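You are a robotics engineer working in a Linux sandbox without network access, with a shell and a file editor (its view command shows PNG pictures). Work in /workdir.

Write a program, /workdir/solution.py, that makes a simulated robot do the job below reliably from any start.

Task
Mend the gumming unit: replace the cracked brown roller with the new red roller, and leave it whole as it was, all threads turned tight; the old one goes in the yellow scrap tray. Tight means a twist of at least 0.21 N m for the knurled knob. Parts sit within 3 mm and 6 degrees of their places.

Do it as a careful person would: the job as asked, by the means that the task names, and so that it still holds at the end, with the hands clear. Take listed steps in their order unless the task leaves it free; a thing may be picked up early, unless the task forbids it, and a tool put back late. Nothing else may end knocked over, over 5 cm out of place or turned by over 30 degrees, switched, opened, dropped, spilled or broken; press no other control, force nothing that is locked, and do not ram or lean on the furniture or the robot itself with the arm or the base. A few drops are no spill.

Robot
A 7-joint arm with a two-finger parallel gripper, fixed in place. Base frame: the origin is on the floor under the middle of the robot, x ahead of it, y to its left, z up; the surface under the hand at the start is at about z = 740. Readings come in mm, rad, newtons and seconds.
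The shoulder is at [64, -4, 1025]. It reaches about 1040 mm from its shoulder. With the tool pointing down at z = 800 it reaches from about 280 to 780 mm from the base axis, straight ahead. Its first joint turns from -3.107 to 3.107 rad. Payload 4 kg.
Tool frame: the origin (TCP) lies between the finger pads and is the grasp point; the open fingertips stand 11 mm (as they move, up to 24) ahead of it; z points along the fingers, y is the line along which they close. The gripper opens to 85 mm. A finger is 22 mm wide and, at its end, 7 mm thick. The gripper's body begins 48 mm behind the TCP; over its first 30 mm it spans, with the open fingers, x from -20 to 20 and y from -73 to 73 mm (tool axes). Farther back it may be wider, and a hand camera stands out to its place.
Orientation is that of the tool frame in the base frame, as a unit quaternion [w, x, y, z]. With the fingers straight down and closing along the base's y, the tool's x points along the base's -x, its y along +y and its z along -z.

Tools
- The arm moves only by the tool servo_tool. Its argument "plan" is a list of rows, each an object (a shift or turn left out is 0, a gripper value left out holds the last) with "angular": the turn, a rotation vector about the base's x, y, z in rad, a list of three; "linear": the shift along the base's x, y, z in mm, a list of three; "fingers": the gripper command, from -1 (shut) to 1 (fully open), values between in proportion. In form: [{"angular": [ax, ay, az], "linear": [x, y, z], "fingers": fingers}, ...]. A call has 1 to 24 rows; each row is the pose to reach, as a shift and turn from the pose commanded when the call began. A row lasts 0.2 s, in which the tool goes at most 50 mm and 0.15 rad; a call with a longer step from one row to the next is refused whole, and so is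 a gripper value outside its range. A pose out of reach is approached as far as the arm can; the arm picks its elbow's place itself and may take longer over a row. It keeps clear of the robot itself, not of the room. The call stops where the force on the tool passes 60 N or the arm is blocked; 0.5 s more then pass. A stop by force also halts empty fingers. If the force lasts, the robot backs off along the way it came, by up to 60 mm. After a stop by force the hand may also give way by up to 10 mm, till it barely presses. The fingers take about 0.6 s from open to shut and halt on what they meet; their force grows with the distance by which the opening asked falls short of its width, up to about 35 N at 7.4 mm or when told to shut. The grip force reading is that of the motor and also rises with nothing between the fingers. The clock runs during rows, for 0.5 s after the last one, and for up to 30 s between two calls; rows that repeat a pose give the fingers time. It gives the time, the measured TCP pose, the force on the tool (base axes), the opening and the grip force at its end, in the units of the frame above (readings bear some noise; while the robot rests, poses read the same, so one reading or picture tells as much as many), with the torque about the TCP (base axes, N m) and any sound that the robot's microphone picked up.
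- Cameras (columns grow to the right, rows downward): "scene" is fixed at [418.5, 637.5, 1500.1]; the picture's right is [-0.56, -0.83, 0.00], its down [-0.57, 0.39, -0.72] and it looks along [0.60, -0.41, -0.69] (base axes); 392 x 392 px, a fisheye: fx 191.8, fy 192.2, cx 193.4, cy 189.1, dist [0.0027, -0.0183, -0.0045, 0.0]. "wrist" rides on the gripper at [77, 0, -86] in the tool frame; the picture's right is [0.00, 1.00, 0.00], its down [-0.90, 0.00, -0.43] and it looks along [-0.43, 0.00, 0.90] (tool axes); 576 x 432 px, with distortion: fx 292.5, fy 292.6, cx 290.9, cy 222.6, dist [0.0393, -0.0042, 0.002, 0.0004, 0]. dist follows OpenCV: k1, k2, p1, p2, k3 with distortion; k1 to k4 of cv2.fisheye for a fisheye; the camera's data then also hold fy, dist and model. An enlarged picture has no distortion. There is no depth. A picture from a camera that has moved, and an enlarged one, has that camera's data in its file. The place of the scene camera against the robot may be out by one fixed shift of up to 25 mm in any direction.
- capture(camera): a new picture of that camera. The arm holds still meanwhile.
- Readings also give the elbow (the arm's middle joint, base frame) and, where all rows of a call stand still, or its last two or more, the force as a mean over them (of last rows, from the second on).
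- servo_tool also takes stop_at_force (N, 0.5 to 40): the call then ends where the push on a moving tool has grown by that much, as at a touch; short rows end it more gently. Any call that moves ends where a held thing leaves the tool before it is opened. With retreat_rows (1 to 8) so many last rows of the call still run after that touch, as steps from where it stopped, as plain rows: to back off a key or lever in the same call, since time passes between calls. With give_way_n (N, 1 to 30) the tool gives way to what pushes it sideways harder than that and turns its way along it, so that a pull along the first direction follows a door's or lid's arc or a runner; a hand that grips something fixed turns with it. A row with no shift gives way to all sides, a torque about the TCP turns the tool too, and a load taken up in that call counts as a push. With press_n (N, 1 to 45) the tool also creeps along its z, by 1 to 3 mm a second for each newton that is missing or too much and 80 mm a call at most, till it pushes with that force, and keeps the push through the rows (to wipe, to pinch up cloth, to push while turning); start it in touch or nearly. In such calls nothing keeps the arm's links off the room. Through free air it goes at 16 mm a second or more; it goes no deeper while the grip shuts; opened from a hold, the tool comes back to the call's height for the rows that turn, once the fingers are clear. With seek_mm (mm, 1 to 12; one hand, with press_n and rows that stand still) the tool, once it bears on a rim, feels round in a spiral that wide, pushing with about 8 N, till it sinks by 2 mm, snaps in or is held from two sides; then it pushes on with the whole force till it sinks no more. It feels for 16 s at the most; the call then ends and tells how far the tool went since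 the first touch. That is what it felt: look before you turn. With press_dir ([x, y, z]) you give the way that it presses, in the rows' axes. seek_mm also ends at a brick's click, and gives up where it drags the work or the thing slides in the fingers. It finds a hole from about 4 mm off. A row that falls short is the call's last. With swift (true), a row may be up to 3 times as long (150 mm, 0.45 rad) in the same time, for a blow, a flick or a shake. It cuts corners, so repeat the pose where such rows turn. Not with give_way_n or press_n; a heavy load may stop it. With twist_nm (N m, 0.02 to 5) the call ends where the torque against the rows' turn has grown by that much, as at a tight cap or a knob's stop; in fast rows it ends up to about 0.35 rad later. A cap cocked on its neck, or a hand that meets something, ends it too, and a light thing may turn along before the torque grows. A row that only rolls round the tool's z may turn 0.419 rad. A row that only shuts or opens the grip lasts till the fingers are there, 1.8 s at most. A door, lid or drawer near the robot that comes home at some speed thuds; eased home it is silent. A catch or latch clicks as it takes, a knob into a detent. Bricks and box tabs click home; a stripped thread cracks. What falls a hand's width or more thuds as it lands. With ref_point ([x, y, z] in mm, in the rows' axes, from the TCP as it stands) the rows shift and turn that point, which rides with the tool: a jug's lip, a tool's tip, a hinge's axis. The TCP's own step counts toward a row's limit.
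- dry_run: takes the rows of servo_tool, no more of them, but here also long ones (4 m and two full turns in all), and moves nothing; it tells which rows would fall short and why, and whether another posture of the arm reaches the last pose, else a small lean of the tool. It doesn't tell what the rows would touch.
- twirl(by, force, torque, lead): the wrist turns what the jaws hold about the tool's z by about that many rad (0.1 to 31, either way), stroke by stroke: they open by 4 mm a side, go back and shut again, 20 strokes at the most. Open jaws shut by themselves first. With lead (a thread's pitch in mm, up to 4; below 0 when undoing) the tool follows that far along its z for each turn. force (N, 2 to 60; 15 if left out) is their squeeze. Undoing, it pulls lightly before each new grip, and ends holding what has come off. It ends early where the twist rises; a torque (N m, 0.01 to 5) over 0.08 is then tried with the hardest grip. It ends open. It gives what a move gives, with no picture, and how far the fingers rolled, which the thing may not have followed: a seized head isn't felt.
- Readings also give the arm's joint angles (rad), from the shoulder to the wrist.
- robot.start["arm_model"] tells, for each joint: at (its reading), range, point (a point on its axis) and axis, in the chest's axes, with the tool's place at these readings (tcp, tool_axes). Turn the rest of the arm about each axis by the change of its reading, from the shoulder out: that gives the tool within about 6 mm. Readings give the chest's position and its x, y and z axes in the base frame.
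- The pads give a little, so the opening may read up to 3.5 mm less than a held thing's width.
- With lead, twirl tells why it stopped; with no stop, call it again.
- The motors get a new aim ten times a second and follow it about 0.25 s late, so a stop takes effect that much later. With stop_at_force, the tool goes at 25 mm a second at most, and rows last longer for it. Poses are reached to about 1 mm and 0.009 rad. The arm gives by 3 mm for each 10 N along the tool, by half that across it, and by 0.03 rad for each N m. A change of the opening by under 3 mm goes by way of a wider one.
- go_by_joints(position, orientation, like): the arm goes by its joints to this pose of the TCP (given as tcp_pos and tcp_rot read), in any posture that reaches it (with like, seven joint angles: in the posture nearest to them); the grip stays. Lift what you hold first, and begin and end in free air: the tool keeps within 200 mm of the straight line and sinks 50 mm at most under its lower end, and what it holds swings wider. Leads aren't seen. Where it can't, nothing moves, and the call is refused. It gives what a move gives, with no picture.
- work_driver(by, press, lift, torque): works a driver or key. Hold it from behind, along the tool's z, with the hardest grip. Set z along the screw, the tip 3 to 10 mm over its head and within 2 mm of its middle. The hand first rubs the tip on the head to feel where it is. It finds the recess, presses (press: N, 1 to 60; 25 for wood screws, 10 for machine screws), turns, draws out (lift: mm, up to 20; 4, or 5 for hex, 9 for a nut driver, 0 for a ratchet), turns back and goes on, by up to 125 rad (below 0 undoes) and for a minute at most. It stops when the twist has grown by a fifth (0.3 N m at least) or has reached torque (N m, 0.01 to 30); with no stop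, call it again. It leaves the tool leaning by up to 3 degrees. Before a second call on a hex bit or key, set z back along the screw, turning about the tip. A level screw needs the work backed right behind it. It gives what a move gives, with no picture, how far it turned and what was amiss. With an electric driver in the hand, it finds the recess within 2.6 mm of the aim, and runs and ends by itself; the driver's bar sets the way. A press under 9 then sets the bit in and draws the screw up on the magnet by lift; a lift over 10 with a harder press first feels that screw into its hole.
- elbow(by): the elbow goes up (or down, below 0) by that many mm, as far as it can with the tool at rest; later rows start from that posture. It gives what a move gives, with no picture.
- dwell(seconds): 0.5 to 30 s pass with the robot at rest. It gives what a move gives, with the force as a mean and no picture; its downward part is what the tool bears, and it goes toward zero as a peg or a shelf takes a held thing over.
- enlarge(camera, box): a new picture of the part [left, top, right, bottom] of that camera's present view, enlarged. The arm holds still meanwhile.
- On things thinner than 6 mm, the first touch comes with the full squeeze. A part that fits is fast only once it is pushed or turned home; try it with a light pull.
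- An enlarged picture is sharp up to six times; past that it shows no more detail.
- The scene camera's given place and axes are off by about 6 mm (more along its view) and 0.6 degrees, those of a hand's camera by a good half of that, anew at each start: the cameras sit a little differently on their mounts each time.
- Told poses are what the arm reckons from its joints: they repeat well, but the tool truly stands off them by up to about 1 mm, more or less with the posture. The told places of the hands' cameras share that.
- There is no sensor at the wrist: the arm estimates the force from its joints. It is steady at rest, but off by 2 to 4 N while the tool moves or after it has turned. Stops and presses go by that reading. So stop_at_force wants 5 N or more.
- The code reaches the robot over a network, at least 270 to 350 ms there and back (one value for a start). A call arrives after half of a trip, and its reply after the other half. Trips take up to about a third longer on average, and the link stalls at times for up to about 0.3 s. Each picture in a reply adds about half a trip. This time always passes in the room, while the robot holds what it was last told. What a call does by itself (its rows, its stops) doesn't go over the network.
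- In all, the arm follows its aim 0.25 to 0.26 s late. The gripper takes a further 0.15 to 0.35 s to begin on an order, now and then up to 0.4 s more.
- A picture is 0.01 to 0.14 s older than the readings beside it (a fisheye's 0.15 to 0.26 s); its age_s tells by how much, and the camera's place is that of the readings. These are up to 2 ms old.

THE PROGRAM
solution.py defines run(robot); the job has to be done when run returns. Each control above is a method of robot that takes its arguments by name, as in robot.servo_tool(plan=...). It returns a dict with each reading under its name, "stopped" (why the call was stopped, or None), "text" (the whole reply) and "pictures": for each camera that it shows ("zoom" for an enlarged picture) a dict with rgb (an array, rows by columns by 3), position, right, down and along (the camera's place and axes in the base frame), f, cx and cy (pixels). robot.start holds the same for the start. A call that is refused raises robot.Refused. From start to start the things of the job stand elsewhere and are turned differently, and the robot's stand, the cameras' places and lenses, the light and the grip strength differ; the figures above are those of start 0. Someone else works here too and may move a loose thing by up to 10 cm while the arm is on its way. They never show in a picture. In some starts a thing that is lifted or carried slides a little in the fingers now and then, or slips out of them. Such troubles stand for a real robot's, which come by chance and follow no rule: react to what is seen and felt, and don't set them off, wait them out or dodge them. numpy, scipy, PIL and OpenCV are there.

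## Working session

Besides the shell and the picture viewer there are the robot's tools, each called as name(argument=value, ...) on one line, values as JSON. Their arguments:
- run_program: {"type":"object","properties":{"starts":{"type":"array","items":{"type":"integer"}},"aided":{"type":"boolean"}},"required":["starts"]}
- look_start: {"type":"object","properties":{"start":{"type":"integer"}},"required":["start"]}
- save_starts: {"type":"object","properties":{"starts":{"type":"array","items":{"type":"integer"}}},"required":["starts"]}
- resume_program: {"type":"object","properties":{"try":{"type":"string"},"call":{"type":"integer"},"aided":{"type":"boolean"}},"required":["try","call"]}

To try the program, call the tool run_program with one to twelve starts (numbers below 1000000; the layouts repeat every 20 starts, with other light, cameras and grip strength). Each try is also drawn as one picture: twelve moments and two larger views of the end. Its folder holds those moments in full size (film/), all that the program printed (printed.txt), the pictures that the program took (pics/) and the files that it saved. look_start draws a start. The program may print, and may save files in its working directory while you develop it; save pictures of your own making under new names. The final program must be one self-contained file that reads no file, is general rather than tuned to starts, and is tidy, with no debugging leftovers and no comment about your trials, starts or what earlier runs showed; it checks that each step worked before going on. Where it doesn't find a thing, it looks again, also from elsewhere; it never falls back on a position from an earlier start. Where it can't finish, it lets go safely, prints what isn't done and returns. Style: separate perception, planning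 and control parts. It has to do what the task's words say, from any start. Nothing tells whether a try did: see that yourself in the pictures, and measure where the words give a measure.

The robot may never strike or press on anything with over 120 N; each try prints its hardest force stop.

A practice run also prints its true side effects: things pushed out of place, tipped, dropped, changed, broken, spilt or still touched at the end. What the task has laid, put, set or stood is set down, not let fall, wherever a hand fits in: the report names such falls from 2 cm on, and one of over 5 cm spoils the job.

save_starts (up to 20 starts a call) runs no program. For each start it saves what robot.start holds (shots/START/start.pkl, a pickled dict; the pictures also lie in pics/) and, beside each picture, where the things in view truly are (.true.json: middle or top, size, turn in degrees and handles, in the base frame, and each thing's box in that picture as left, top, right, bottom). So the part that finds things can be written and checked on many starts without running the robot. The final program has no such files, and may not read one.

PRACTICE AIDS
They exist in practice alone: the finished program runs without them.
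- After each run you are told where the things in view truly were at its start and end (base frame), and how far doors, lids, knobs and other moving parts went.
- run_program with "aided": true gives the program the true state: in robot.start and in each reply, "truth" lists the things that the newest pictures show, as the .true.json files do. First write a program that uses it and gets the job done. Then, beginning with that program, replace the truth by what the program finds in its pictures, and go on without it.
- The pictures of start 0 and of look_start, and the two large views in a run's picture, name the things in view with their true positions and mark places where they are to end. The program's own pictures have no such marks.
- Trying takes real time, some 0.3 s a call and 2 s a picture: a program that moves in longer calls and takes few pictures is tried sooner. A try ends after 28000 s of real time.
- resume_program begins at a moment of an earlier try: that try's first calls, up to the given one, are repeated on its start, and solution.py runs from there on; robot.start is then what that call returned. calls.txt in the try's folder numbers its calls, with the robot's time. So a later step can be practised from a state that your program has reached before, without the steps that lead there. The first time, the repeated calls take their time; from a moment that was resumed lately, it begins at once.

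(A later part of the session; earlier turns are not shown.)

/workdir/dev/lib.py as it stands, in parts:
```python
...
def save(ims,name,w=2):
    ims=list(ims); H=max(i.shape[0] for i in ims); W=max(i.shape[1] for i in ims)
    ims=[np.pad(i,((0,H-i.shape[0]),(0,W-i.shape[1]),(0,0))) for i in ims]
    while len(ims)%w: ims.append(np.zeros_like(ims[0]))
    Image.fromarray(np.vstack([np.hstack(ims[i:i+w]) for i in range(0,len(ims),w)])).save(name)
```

run_program(starts=[602,603,604,605,606,607,608,609,610,611])

```text
start 602: the program ran to its end; ended at 1444 s after 335 calls; force stops 0; side effects: none; picture: runs/056_start602/film.png
truly, at the start (base frame, mm): red roller middle [677.0, 312.0, 764.0], turned -60.0 degrees; blue roller middle [474.0, 488.0, 814.0], turned -45.0 degrees; bearing keeper middle [400.0, 562.0, 833.0], turned -45.0 degrees; bearing keeper middle [548.0, 414.0, 833.0], turned -45.0 degrees; knurled knob middle [380.0, 543.0, 849.0], turned -45.0 degrees; knurled knob middle [529.0, 395.0, 849.0], turned -45.0 degrees; cracked brown roller middle [474.0, 488.0, 778.0], turned -45.0 degrees; scrap top [276.0, 771.0, 744.0], turned -45.0 degrees; roller frame middle [474.0, 488.0, 796.0], turned -45.0 degrees
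truly, at the end (base frame, mm): red roller middle [474.0, 488.0, 778.0], turned -45.0 degrees; blue roller middle [473.0, 488.0, 814.0], turned -45.0 degrees; bearing keeper middle [399.0, 562.0, 833.0], turned -44.0 degrees; knurled knob middle [380.0, 543.0, 849.0], turned 97.0 degrees; cracked brown roller middle [276.0, 772.0, 762.0], turned -135.0 degrees; scrap top [276.0, 770.0, 744.0], turned -45.0 degrees; yellow scrap tray middle [276.0, 770.0, 755.0], turned -45.0 degrees; roller frame middle [474.0, 488.0, 796.0], turned -45.0 degrees
take off the blue roller: it slipped out of the fingers
The unit is mended.

start 603: the program ran to its end; ended at 1364 s after 311 calls; force stops 0; side effects: none; picture: runs/056_start603/film.png
truly, at the start (base frame, mm): red roller middle [671.0, -299.0, 764.0], turned -132.0 degrees; blue roller middle [680.0, 10.0, 814.0], turned -90.0 degrees; bearing keeper middle [680.0, 115.0, 833.0], turned -90.0 degrees; bearing keeper middle [680.0, -95.0, 833.0], turned -90.0 degrees; knurled knob middle [653.0, 115.0, 849.0], turned -90.0 degrees; knurled knob middle [653.0, -95.0, 849.0], turned -90.0 degrees; cracked brown roller middle [680.0, 10.0, 778.0], turned -90.0 degrees; scrap top [740.0, 350.0, 744.0], turned -90.0 degrees; bench scale middle [60.0, 560.0, 909.0], turned 3.0 degrees
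truly, at the end (base frame, mm): red roller middle [680.0, 9.0, 778.0], turned -90.0 degrees; blue roller middle [680.0, 9.0, 814.0], turned -90.0 degrees; bearing keeper middle [679.0, 115.0, 833.0], turned -90.0 degrees; bearing keeper middle [679.0, -95.0, 833.0], turned -90.0 degrees; knurled knob middle [653.0, 115.0, 849.0], turned 48.0 degrees; cracked brown roller middle [739.0, 349.0, 762.0], turned 180.0 degrees; scrap top [739.0, 350.0, 744.0], turned -90.0 degrees; yellow scrap tray middle [739.0, 350.0, 755.0], turned -90.0 degrees; roller frame middle [680.0, 10.0, 796.0], turned -90.0 degrees
truly, parts that move: bench scale tare button slides from 0 (shut) to 2 (open) mm: -0 at the start, -0 to -0 on the way, -0 at the end
The unit is mended.

start 604: the program ran to its end; ended at 1356 s after 312 calls; force stops 0; side effects: none; picture: runs/056_start604/film.png
truly, at the start (base frame, mm): red roller middle [644.0, -346.0, 764.0], turned -25.0 degrees; blue roller middle [580.0, -90.0, 814.0], turned -90.0 degrees; bearing keeper middle [580.0, 15.0, 833.0], turned -90.0 degrees; bearing keeper middle [580.0, -195.0, 833.0], turned -90.0 degrees; knurled knob middle [553.0, 15.0, 849.0], turned -90.0 degrees; knurled knob middle [553.0, -195.0, 849.0], turned -90.0 degrees; cracked brown roller middle [580.0, -90.0, 778.0], turned -90.0 degrees; scrap top [640.0, 250.0, 744.0], turned -90.0 degrees; roller frame middle [580.0, -90.0, 796.0], turned -90.0 degrees; yellow scrap tray middle [640.0, 250.0, 755.0], turned -90.0 degrees
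truly, at the end (base frame, mm): red roller middle [580.0, -89.0, 778.0], turned -90.0 degrees; blue roller middle [580.0, -90.0, 814.0], turned -90.0 degrees; bearing keeper middle [580.0, 16.0, 833.0], turned -90.0 degrees; bearing keeper middle [580.0, -194.0, 833.0], turned -90.0 degrees; knurled knob middle [553.0, 15.0, 849.0], turned 47.0 degrees; knurled knob middle [553.0, -195.0, 849.0], turned 102.0 degrees; cracked brown roller middle [638.0, 251.0, 762.0], turned 0.0 degrees; scrap top [640.0, 250.0, 744.0], turned -90.0 degrees; yellow scrap tray middle [640.0, 250.0, 755.0], turned -90.0 degrees; roller frame middle [580.0, -90.0, 796.0], turned -90.0 degrees; roller leaflet middle [893.0, -63.0, 873.0], turned -83.0 degrees
The unit is mended.

start 605: the program ran to its end; ended at 1453 s after 343 calls; force stops 0; side effects: none; picture: runs/056_start605/film.png
truly, at the start (base frame, mm): red roller middle [155.0, -696.0, 764.0], turned -154.0 degrees; blue roller middle [346.0, -474.0, 814.0], turned -135.0 degrees; bearing keeper middle [421.0, -400.0, 833.0], turned -135.0 degrees; bearing keeper middle [272.0, -548.0, 833.0], turned -135.0 degrees; knurled knob middle [402.0, -380.0, 849.0], turned -135.0 degrees; knurled knob middle [253.0, -529.0, 849.0], turned -135.0 degrees; cracked brown roller middle [346.0, -474.0, 778.0], turned -135.0 degrees; scrap top [629.0, -276.0, 744.0], turned -135.0 degrees; roller frame middle [346.0, -474.0, 796.0], turned -135.0 degrees
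truly, at the end (base frame, mm): red roller middle [346.0, -474.0, 778.0], turned -135.0 degrees; blue roller middle [346.0, -474.0, 814.0], turned -135.0 degrees; bearing keeper middle [421.0, -400.0, 833.0], turned -135.0 degrees; bearing keeper middle [272.0, -548.0, 833.0], turned -134.0 degrees; knurled knob middle [402.0, -380.0, 849.0], turned 0.0 degrees; knurled knob middle [253.0, -529.0, 849.0], turned 58.0 degrees; cracked brown roller middle [629.0, -276.0, 762.0], turned -45.0 degrees; scrap top [629.0, -276.0, 744.0], turned -135.0 degrees; yellow scrap tray middle [629.0, -276.0, 755.0], turned -135.0 degrees; roller frame middle [347.0, -474.0, 796.0], turned -135.0 degrees
The unit is mended.

start 606: the program ran to its end; ended at 1449 s after 329 calls; force stops 0; side effects: none; picture: runs/056_start606/film.png
truly, at the start (base frame, mm): red roller middle [555.0, -181.0, 767.0], turned 13.0 degrees; blue roller middle [580.0, 110.0, 814.0], turned -90.0 degrees; bearing keeper middle [580.0, 215.0, 833.0], turned -90.0 degrees; bearing keeper middle [580.0, 5.0, 833.0], turned -90.0 degrees; knurled knob middle [553.0, 215.0, 849.0], turned -90.0 degrees; knurled knob middle [553.0, 5.0, 849.0], turned -90.0 degrees; cracked brown roller middle [580.0, 110.0, 778.0], turned -90.0 degrees; scrap top [640.0, 450.0, 744.0], turned -90.0 degrees; roller frame middle [580.0, 110.0, 796.0], turned -90.0 degrees; roller leaflet middle [836.0, 96.0, 873.0], turned -87.0 degrees; yellow scrap tray middle [640.0, 450.0, 755.0], turned -90.0 degrees
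truly, at the end (base frame, mm): red roller middle [580.0, 111.0, 778.0], turned 90.0 degrees; blue roller middle [579.0, 111.0, 814.0], turned -90.0 degrees; bearing keeper middle [580.0, 215.0, 833.0], turned -90.0 degrees; bearing keeper middle [579.0, 5.0, 833.0], turned -90.0 degrees; knurled knob middle [553.0, 215.0, 849.0], turned 175.0 degrees; cracked brown roller middle [640.0, 451.0, 762.0], turned 0.0 degrees; scrap top [640.0, 450.0, 744.0], turned -90.0 degrees; yellow scrap tray middle [640.0, 450.0, 755.0], turned -90.0 degrees; roller frame middle [580.0, 110.0, 796.0], turned -90.0 degrees; roller leaflet middle [836.0, 96.0, 873.0], turned -87.0 degrees
The unit is mended.

start 607: the program ran to its end; ended at 1396 s after 338 calls; force stops 0; side effects: none; picture: runs/056_start607/film.png
truly, at the start (base frame, mm): red roller middle [526.0, -358.0, 764.0], turned -65.0 degrees; blue roller middle [530.0, -90.0, 814.0], turned -90.0 degrees; bearing keeper middle [530.0, 15.0, 833.0], turned -90.0 degrees; bearing keeper middle [530.0, -195.0, 833.0], turned -90.0 degrees; knurled knob middle [503.0, 15.0, 849.0], turned -90.0 degrees; knurled knob middle [503.0, -195.0, 849.0], turned -90.0 degrees; cracked brown roller middle [530.0, -90.0, 778.0], turned -90.0 degrees; scrap top [590.0, 250.0, 744.0], turned -90.0 degrees; yellow scrap tray middle [590.0, 250.0, 755.0], turned -90.0 degrees
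truly, at the end (base frame, mm): red roller middle [528.0, -89.0, 778.0], turned -90.0 degrees; blue roller middle [528.0, -89.0, 814.0], turned -90.0 degrees; bearing keeper middle [528.0, 15.0, 833.0], turned -90.0 degrees; bearing keeper middle [529.0, -195.0, 833.0], turned -90.0 degrees; knurled knob middle [502.0, 15.0, 849.0], turned 45.0 degrees; knurled knob middle [502.0, -195.0, 849.0], turned 100.0 degrees; cracked brown roller middle [589.0, 249.0, 762.0], turned 0.0 degrees; scrap top [591.0, 250.0, 744.0], turned -90.0 degrees; yellow scrap tray middle [591.0, 250.0, 755.0], turned -90.0 degrees; roller leaflet middle [834.0, -33.0, 873.0], turned -88.0 degrees; roller frame middle [529.0, -90.0, 796.0], turned -90.0 degrees
fit the right knob: the fingers shut to 0.0 mm, not on the part
The unit is mended.

start 608: the program ran to its end; ended at 1407 s after 314 calls; force stops 0; side effects: none; picture: runs/056_start608/film.png
truly, at the start (base frame, mm): red roller middle [606.0, -340.0, 764.0], turned 93.0 degrees; blue roller middle [580.0, -40.0, 814.0], turned -90.0 degrees; bearing keeper middle [580.0, 65.0, 833.0], turned -90.0 degrees; bearing keeper middle [580.0, -145.0, 833.0], turned -90.0 degrees; knurled knob middle [553.0, 65.0, 849.0], turned -90.0 degrees; knurled knob middle [553.0, -145.0, 849.0], turned -90.0 degrees; cracked brown roller middle [580.0, -40.0, 778.0], turned -90.0 degrees; scrap top [640.0, 300.0, 744.0], turned -90.0 degrees; roller cradle middle [630.0, -310.0, 755.0], turned 0.0 degrees; punch die middle [530.0, -490.0, 750.0], turned 90.0 degrees; spacer middle [610.0, -480.0, 747.0], turned 90.0 degrees; back stop middle [720.0, -430.0, 780.0], turned 90.0 degrees; roller frame middle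 [580.0, -40.0, 796.0], turned -90.0 degrees; punch die middle [530.0, -550.0, 750.0], turned 90.0 degrees; spacer middle [610.0, -540.0, 747.0], turned 90.0 degrees; pin block middle [720.0, -490.0, 759.0], turned -90.0 degrees
truly, at the end (base frame, mm): red roller middle [580.0, -39.0, 778.0], turned 90.0 degrees; blue roller middle [580.0, -40.0, 814.0], turned -90.0 degrees; bearing keeper middle [579.0, 65.0, 833.0], turned -90.0 degrees; bearing keeper middle [579.0, -145.0, 833.0], turned -90.0 degrees; knurled knob middle [553.0, 65.0, 849.0], turned 26.0 degrees; knurled knob middle [553.0, -145.0, 849.0], turned 103.0 degrees; cracked brown roller middle [640.0, 300.0, 762.0], turned 180.0 degrees; scrap top [640.0, 300.0, 744.0], turned -90.0 degrees; yellow scrap tray middle [640.0, 300.0, 755.0], turned -90.0 degrees; roller leaflet middle [853.0, -14.0, 873.0], turned -86.0 degrees; roller frame middle [580.0, -40.0, 796.0], turned -90.0 degrees
take off the left knob: it slipped out of the fingers
The unit is mended.

start 609: the program ran to its end; ended at 1453 s after 358 calls; force stops 0; side effects: none; picture: runs/056_start609/film.png
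truly, at the start (base frame, mm): red roller middle [609.0, -268.0, 764.0], turned 78.0 degrees; blue roller middle [630.0, 10.0, 814.0], turned -90.0 degrees; bearing keeper middle [630.0, 115.0, 833.0], turned -90.0 degrees; bearing keeper middle [630.0, -95.0, 833.0], turned -90.0 degrees; knurled knob middle [603.0, 115.0, 849.0], turned -90.0 degrees; knurled knob middle [603.0, -95.0, 849.0], turned -90.0 degrees; cracked brown roller middle [630.0, 10.0, 778.0], turned -90.0 degrees; scrap top [690.0, 350.0, 744.0], turned -90.0 degrees; roller frame middle [630.0, 10.0, 796.0], turned -90.0 degrees
truly, at the end (base frame, mm): red roller middle [630.0, 10.0, 778.0], turned 90.0 degrees; blue roller middle [630.0, 10.0, 814.0], turned -90.0 degrees; bearing keeper middle [630.0, 116.0, 833.0], turned -90.0 degrees; bearing keeper middle [629.0, -95.0, 833.0], turned -90.0 degrees; knurled knob middle [603.0, 115.0, 849.0], turned 53.0 degrees; cracked brown roller middle [688.0, 350.0, 762.0], turned 0.0 degrees; scrap top [690.0, 350.0, 744.0], turned -90.0 degrees; yellow scrap tray middle [690.0, 350.0, 755.0], turned -90.0 degrees; roller frame middle [630.0, 10.0, 796.0], turned -90.0 degrees; roller leaflet middle [898.0, 49.0, 873.0], turned -84.0 degrees
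fit the red roller: the fingers met something on the way down
The unit is mended.

start 610: the program ran to its end; ended at 1423 s after 334 calls; force stops 0; side effects: none; picture: runs/056_start610/film.png
truly, at the start (base frame, mm): red roller middle [640.0, -198.0, 758.0], turned -3.0 degrees; blue roller middle [630.0, -40.0, 814.0], turned -90.0 degrees; bearing keeper middle [630.0, 65.0, 833.0], turned -90.0 degrees; bearing keeper middle [630.0, -145.0, 833.0], turned -90.0 degrees; knurled knob middle [603.0, 65.0, 849.0], turned -90.0 degrees; knurled knob middle [603.0, -145.0, 849.0], turned -90.0 degrees; cracked brown roller middle [630.0, -40.0, 778.0], turned -90.0 degrees; scrap top [638.0, 163.0, 744.0], turned -90.0 degrees; roller frame middle [630.0, -40.0, 796.0], turned -90.0 degrees; yellow scrap tray middle [638.0, 163.0, 755.0], turned -90.0 degrees
truly, at the end (base frame, mm): red roller middle [629.0, -39.0, 778.0], turned -90.0 degrees; blue roller middle [630.0, -39.0, 814.0], turned -90.0 degrees; bearing keeper middle [630.0, 66.0, 833.0], turned -90.0 degrees; bearing keeper middle [630.0, -144.0, 833.0], turned -90.0 degrees; knurled knob middle [603.0, 65.0, 849.0], turned 47.0 degrees; knurled knob middle [603.0, -145.0, 849.0], turned -130.0 degrees; cracked brown roller middle [638.0, 164.0, 762.0], turned 180.0 degrees; scrap top [638.0, 163.0, 744.0], turned -90.0 degrees; yellow scrap tray middle [638.0, 163.0, 755.0], turned -90.0 degrees; roller frame middle [630.0, -40.0, 796.0], turned -90.0 degrees; roller leaflet middle [926.0, -91.0, 873.0], turned -94.0 degrees
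The unit is mended.

start 611: the program ran to its end; ended at 1353 s after 311 calls; force stops 0; side effects: none; picture: runs/056_start611/film.png
truly, at the start (base frame, mm): red roller middle [582.0, -449.0, 767.0], turned -5.0 degrees; blue roller middle [630.0, -140.0, 814.0], turned -90.0 degrees; bearing keeper middle [630.0, -35.0, 833.0], turned -90.0 degrees; bearing keeper middle [630.0, -245.0, 833.0], turned -90.0 degrees; knurled knob middle [603.0, -35.0, 849.0], turned -90.0 degrees; knurled knob middle [603.0, -245.0, 849.0], turned -90.0 degrees; cracked brown roller middle [630.0, -140.0, 778.0], turned -90.0 degrees; scrap top [690.0, 200.0, 744.0], turned -90.0 degrees
truly, at the end (base frame, mm): red roller middle [630.0, -140.0, 778.0], turned -90.0 degrees; blue roller middle [630.0, -140.0, 814.0], turned -90.0 degrees; bearing keeper middle [630.0, -35.0, 833.0], turned -90.0 degrees; bearing keeper middle [630.0, -245.0, 833.0], turned -90.0 degrees; knurled knob middle [603.0, -35.0, 849.0], turned 44.0 degrees; knurled knob middle [603.0, -245.0, 849.0], turned 102.0 degrees; cracked brown roller middle [690.0, 200.0, 762.0], turned 0.0 degrees; scrap top [690.0, 200.0, 744.0], turned -90.0 degrees; yellow scrap tray middle [690.0, 200.0, 755.0], turned -90.0 degrees; roller frame middle [630.0, -140.0, 796.0], turned -90.0 degrees
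The unit is mended.
```

```bash
cd /workdir && for s in 602 603 604 605 606 607 608 609 610 611; do echo "== $s"; ls runs/056_start$s | tr '\n' ' '; echo; grep -n "twirl" runs/056_start$s/calls.txt | cut -c1-200; done
```

```text
== 602
calls.txt film film.png pics printed.txt solution.py 
32:32 145.8 s twirl
33:33 216.3 s twirl
34:34 268.2 s twirl
56:56 384.2 s twirl
57:57 456.1 s twirl
58:58 524.7 s twirl
281:281 1005.2 s twirl
283:283 1066.2 s twirl
285:285 1127.5 s twirl
287:287 1156.0 s twirl
289:289 1169.4 s twirl
313:313 1266.5 s twirl
315:315 1328.9 s twirl
317:317 1391.3 s twirl
319:319 1407.0 s twirl
321:321 1420.3 s twirl
== 603
calls.txt film film.png pics printed.txt solution.py 
34:34 148.1 s twirl
35:35 218.8 s twirl
36:36 270.7 s twirl
58:58 386.0 s twirl
59:59 457.2 s twirl
60:60 525.4 s twirl
259:259 926.5 s twirl
261:261 988.1 s twirl
263:263 1049.4 s twirl
265:265 1078.2 s twirl
267:267 1091.3 s twirl
289:289 1183.7 s twirl
291:291 1246.1 s twirl
293:293 1309.1 s twirl
295:295 1326.5 s twirl
297:297 1341.2 s twirl
== 604
calls.txt film film.png pics printed.txt solution.py 
34:34 148.1 s twirl
35:35 218.6 s twirl
36:36 271.3 s twirl
58:58 388.1 s twirl
59:59 459.0 s twirl
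60:60 511.2 s twirl
260:260 932.5 s twirl
262:262 994.4 s twirl
264:264 1056.8 s twirl
266:266 1070.9 s twirl
268:268 1084.4 s twirl
290:290 1167.5 s twirl
292:292 1229.0 s twirl
294:294 1290.1 s twirl
296:296 1319.2 s twirl
298:298 1332.6 s twirl
== 605
calls.txt film film.png pics printed.txt solution.py 
32:32 129.7 s twirl
33:33 200.2 s twirl
34:34 269.0 s twirl
56:56 370.4 s twirl
57:57 440.8 s twirl
58:58 510.6 s twirl
283:283 1000.1 s twirl
285:285 1062.2 s twirl
287:287 1124.2 s twirl
289:289 1138.2 s twirl
291:291 1151.8 s twirl
315:315 1255.0 s twirl
317:317 1316.2 s twirl
319:319 1377.1 s twirl
321:321 1404.6 s twirl
323:323 1417.7 s twirl
== 606
calls.txt film film.png pics printed.txt solution.py 
32:32 148.8 s twirl
33:33 220.2 s twirl
34:34 290.5 s twirl
56:56 408.2 s twirl
57:57 478.5 s twirl
58:58 530.9 s twirl
274:274 991.9 s twirl
276:276 1053.3 s twirl
278:278 1115.3 s twirl
280:280 1144.1 s twirl
282:282 1158.2 s twirl
307:307 1263.2 s twirl
309:309 1324.3 s twirl
311:311 1385.2 s twirl
313:313 1410.2 s twirl
315:315 1423.5 s twirl
== 607
calls.txt film film.png pics printed.txt solution.py 
34:34 149.3 s twirl
35:35 220.9 s twirl
36:36 273.1 s twirl
58:58 389.4 s twirl
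59:59 459.5 s twirl
60:60 511.8 s twirl
286:286 971.2 s twirl
288:288 1032.8 s twirl
290:290 1093.9 s twirl
292:292 1118.1 s twirl
294:294 1131.2 s twirl
316:316 1213.9 s twirl
318:318 1275.6 s twirl
320:320 1336.2 s twirl
322:322 1360.1 s twirl
324:324 1373.4 s twirl
== 608
calls.txt film film.png pics printed.txt solution.py 
34:34 133.8 s twirl
35:35 205.0 s twirl
36:36 274.3 s twirl
56:56 397.8 s twirl
57:57 469.2 s twirl
58:58 521.2 s twirl
262:262 982.6 s twirl
264:264 1044.6 s twirl
266:266 1106.9 s twirl
268:268 1121.0 s twirl
270:270 1134.7 s twirl
292:292 1220.1 s twirl
294:294 1282.2 s twirl
296:296 1344.0 s twirl
298:298 1368.7 s twirl
300:300 1382.0 s twirl
== 609
calls.txt film film.png pics printed.txt solution.py 
32:32 147.1 s twirl
33:33 217.2 s twirl
34:34 269.0 s twirl
56:56 369.6 s twirl
57:57 441.6 s twirl
58:58 513.6 s twirl
59:59 533.1 s twirl
306:306 1026.3 s twirl
308:308 1087.7 s twirl
310:310 1149.1 s twirl
312:312 1174.3 s twirl
314:314 1187.8 s twirl
336:336 1270.3 s twirl
338:338 1331.5 s twirl
340:340 1393.2 s twirl
342:342 1417.9 s twirl
344:344 1431.1 s twirl
== 610
calls.txt film film.png pics printed.txt solution.py 
32:32 148.8 s twirl
33:33 219.2 s twirl
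34:34 271.6 s twirl
56:56 388.6 s twirl
57:57 459.9 s twirl
58:58 529.6 s twirl
282:282 990.7 s twirl
284:284 1051.8 s twirl
286:286 1112.5 s twirl
288:288 1137.8 s twirl
290:290 1151.4 s twirl
312:312 1235.5 s twirl
314:314 1296.7 s twirl
316:316 1357.9 s twirl
318:318 1384.7 s twirl
320:320 1400.3 s twirl
== 611
calls.txt film film.png pics printed.txt solution.py 
34:34 148.7 s twirl
35:35 219.4 s twirl
36:36 271.2 s twirl
58:58 371.5 s twirl
59:59 442.1 s twirl
60:60 510.6 s twirl
259:259 932.7 s twirl
261:261 994.7 s twirl
263:263 1056.4 s twirl
265:265 1071.0 s twirl
267:267 1084.8 s twirl
289:289 1167.3 s twirl
291:291 1228.4 s twirl
293:293 1289.5 s twirl
295:295 1317.0 s twirl
297:297 1330.4 s twirl
```

View /workdir/runs/056_start602/film.png

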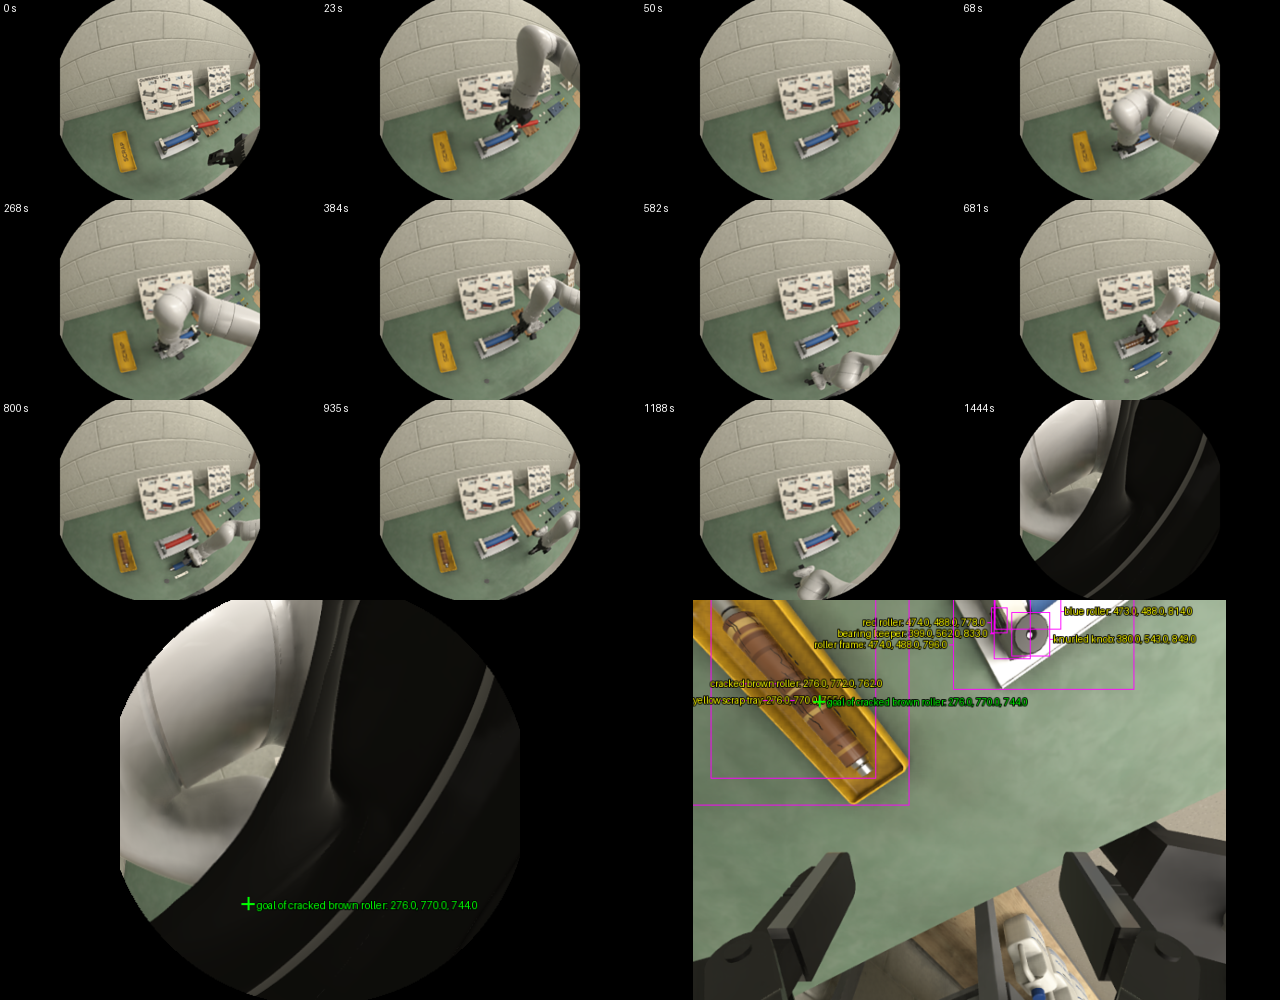

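```bash
cd /workdir && ls runs/056_start602/pics | tail -14; tail -18 runs/056_start602/calls.txt; cat start0/pics/000_scene.json | head -30; ls runs/056_start602/film
```

```text
330_zoom.json
330_zoom.png
338_zoom.json
338_zoom.png
360_zoom.json
360_zoom.png
362_zoom.json
362_zoom.png
364_zoom.json
364_zoom.png
366_zoom.json
366_zoom.png
368_zoom.json
368_zoom.png
318 1392.3 s servo_tool
319 1407.0 s twirl
320 1408.0 s servo_tool
321 1420.3 s twirl
322 1421.5 s servo_tool
323 1422.5 s servo_tool
324 1424.3 s servo_tool
325 1424.7 s enlarge
326 1427.8 s servo_tool
327 1428.2 s enlarge
328 1430.2 s servo_tool
329 1430.6 s enlarge
330 1435.6 s servo_tool
331 1435.9 s enlarge
332 1440.5 s servo_tool
333 1440.8 s enlarge
334 1443.2 s servo_tool
335 1444.2 s servo_tool
{"position": [418.5, 637.5, 1500.1], "right": [-0.5618, -0.8273, 0.0], "down": [-0.5718, 0.3883, -0.7227], "along": [0.5979, -0.406, -0.6912], "f": 191.8, "cx": 193.4, "cy": 189.1, "fy": 192.2, "dist": [0.0027, -0.0183, -0.0045, 0.0], "model": "fisheye", "age_s": 0.194}00_0s.png
01_23s.png
02_50s.png
03_68s.png
04_268s.png
05_384s.png
06_582s.png
07_681s.png
08_800s.png
09_935s.png
10_1188s.png
11_1444s.png
```

```bash
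cd /workdir && cat > dev/lastpics.py <<'E'
import sys,glob,os
from PIL import Image, ImageDraw
rows=[]
for r in sys.argv[1:]:
    f=sorted(glob.glob(f'runs/{r}/pics/*_zoom.png'),key=lambda s:int(os.path.basename(s).split('_')[0]))
    pick=[f[-8],f[-5],f[-4]]
    row=Image.new('RGB',(3*480,360))
    for i,p in enumerate(pick):
        im=Image.open(p).convert('RGB').resize((480,360)); ImageDraw.Draw(im).text((4,4),r+' '+os.path.basename(p),fill=(255,0,255)); row.paste(im,(480*i,0))
    rows.append(row)
o=Image.new('RGB',(1440,360*len(rows)))
for i,r in enumerate(rows): o.paste(r,(0,360*i))
o.save('dev/lastpics.png')
E
python3 dev/lastpics.py 056_start602 056_start603 056_start606 056_start609
```

```text
(no output)
```

View /workdir/dev/lastpics.png

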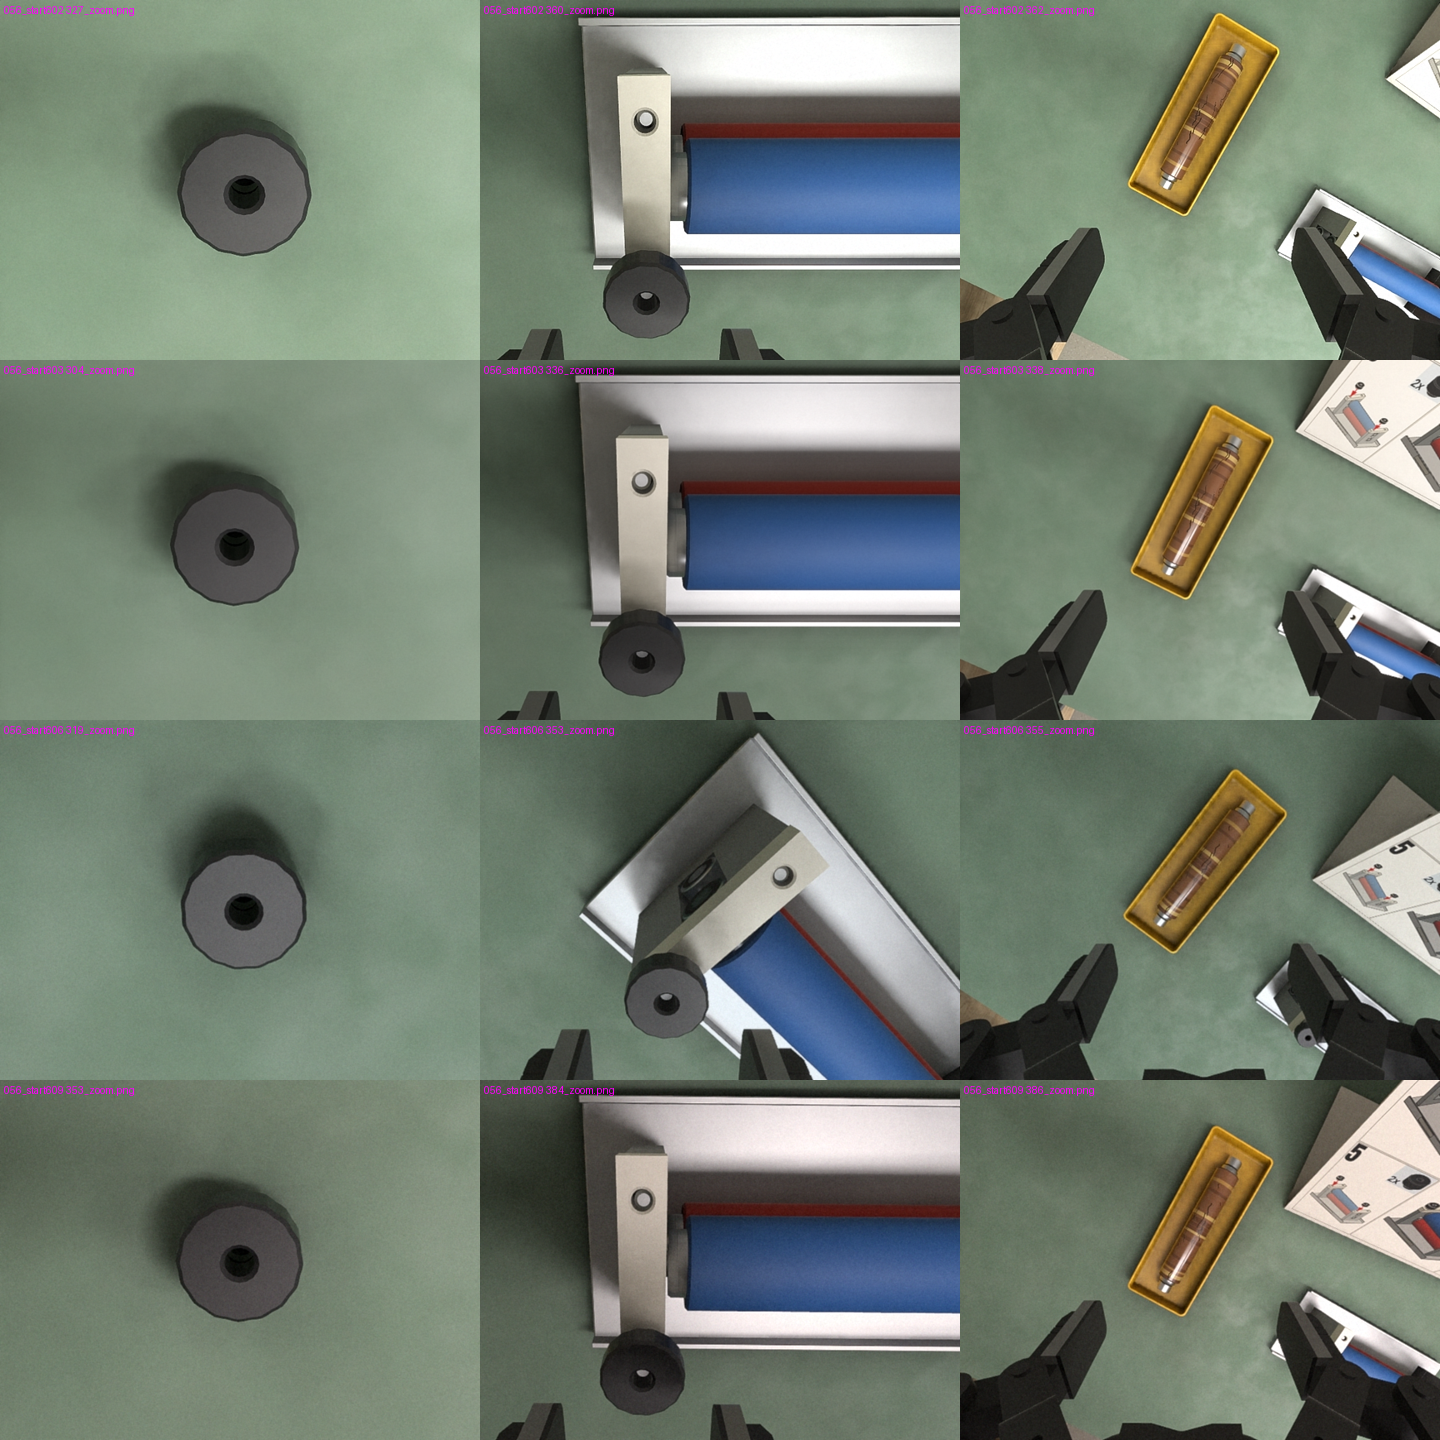

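```bash
cd /workdir && sed -i 's/pick=\[f\[-8\],f\[-5\],f\[-4\]\]/pick=[f[-13],f[-12],f[-11],f[-10]]/; s/3\*480,360/4*400,300/; s/(480,360)/(400,300)/; s/480\*i/400*i/; s/(1440,360\*/(1600,300*/; s/360\*i/300*i/' dev/lastpics.py && python3 dev/lastpics.py 056_start602 056_start603 056_start606 056_start609
```

```text
(no output)
```

View /workdir/dev/lastpics.png

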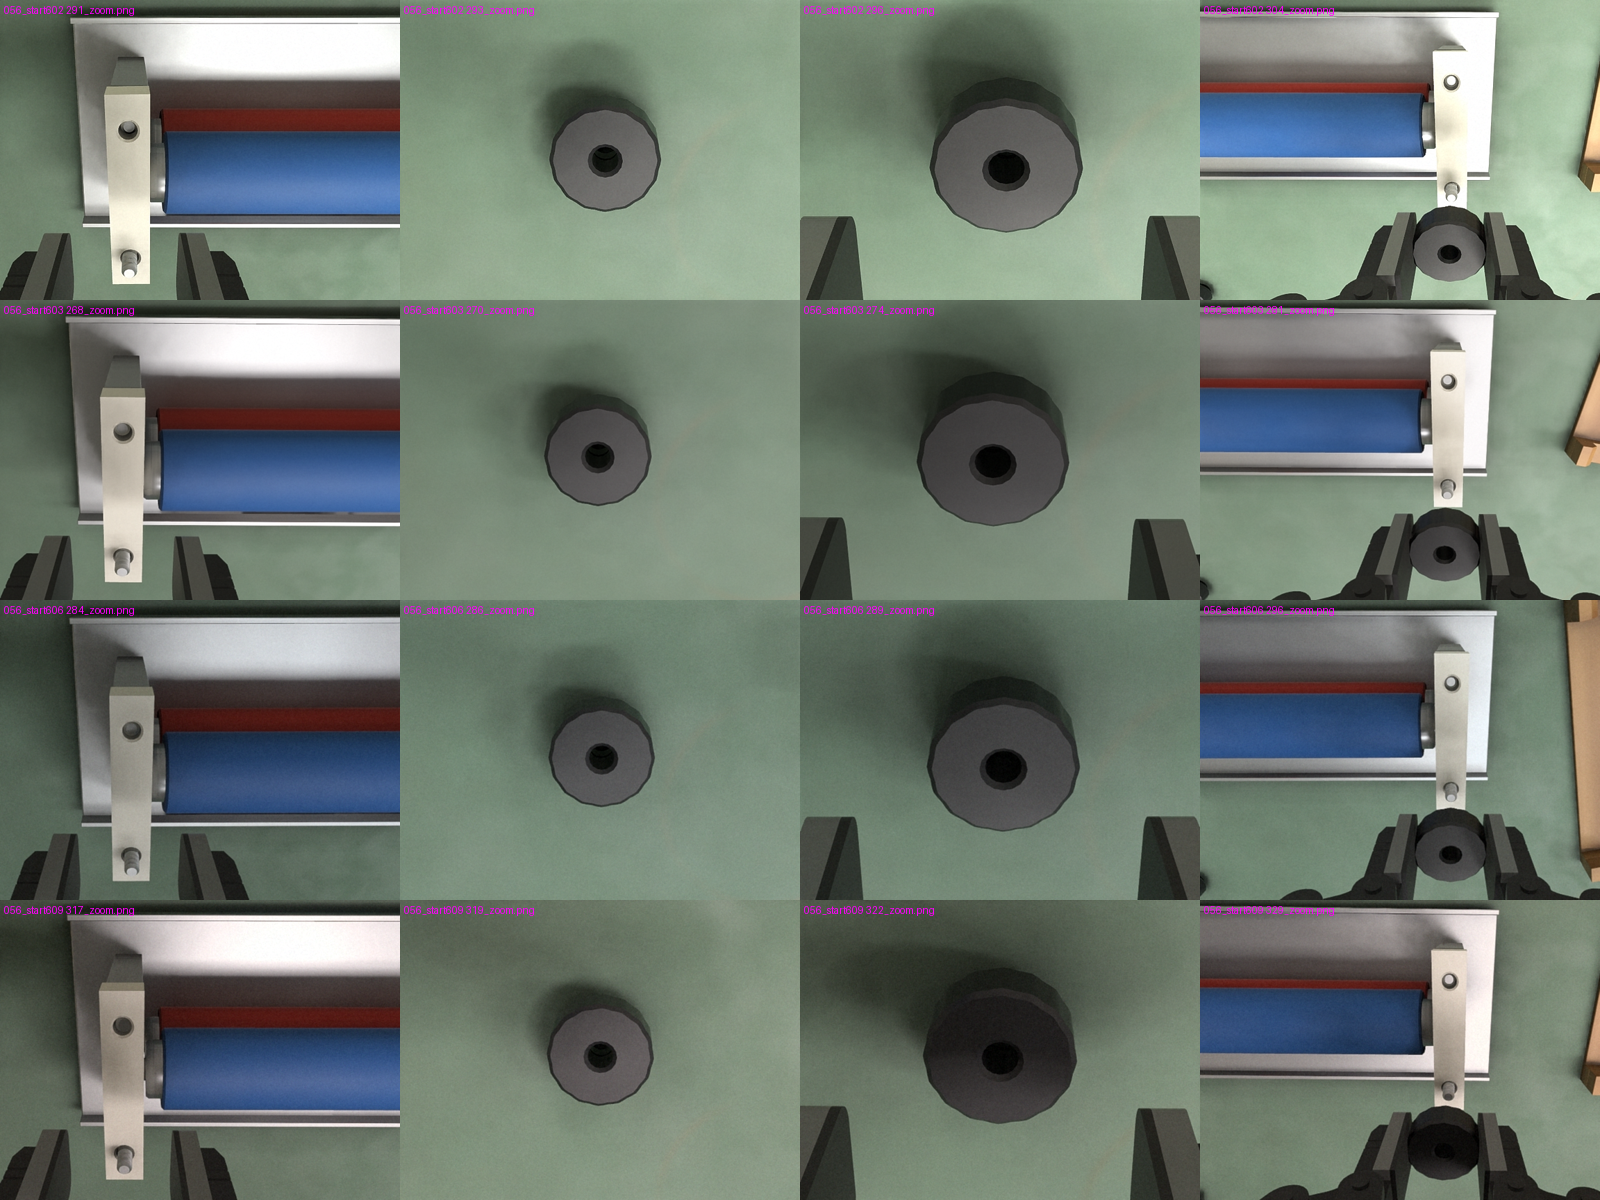

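```bash
cd /workdir && sed -i 's/pick=\[f\[-13\],f\[-12\],f\[-11\],f\[-10\]\]/pick=[f[-9],f[-5],f[-3],f[-1]]/' dev/lastpics.py && python3 dev/lastpics.py 056_start602 056_start603 056_start606 056_start609
```

```text
(no output)
```

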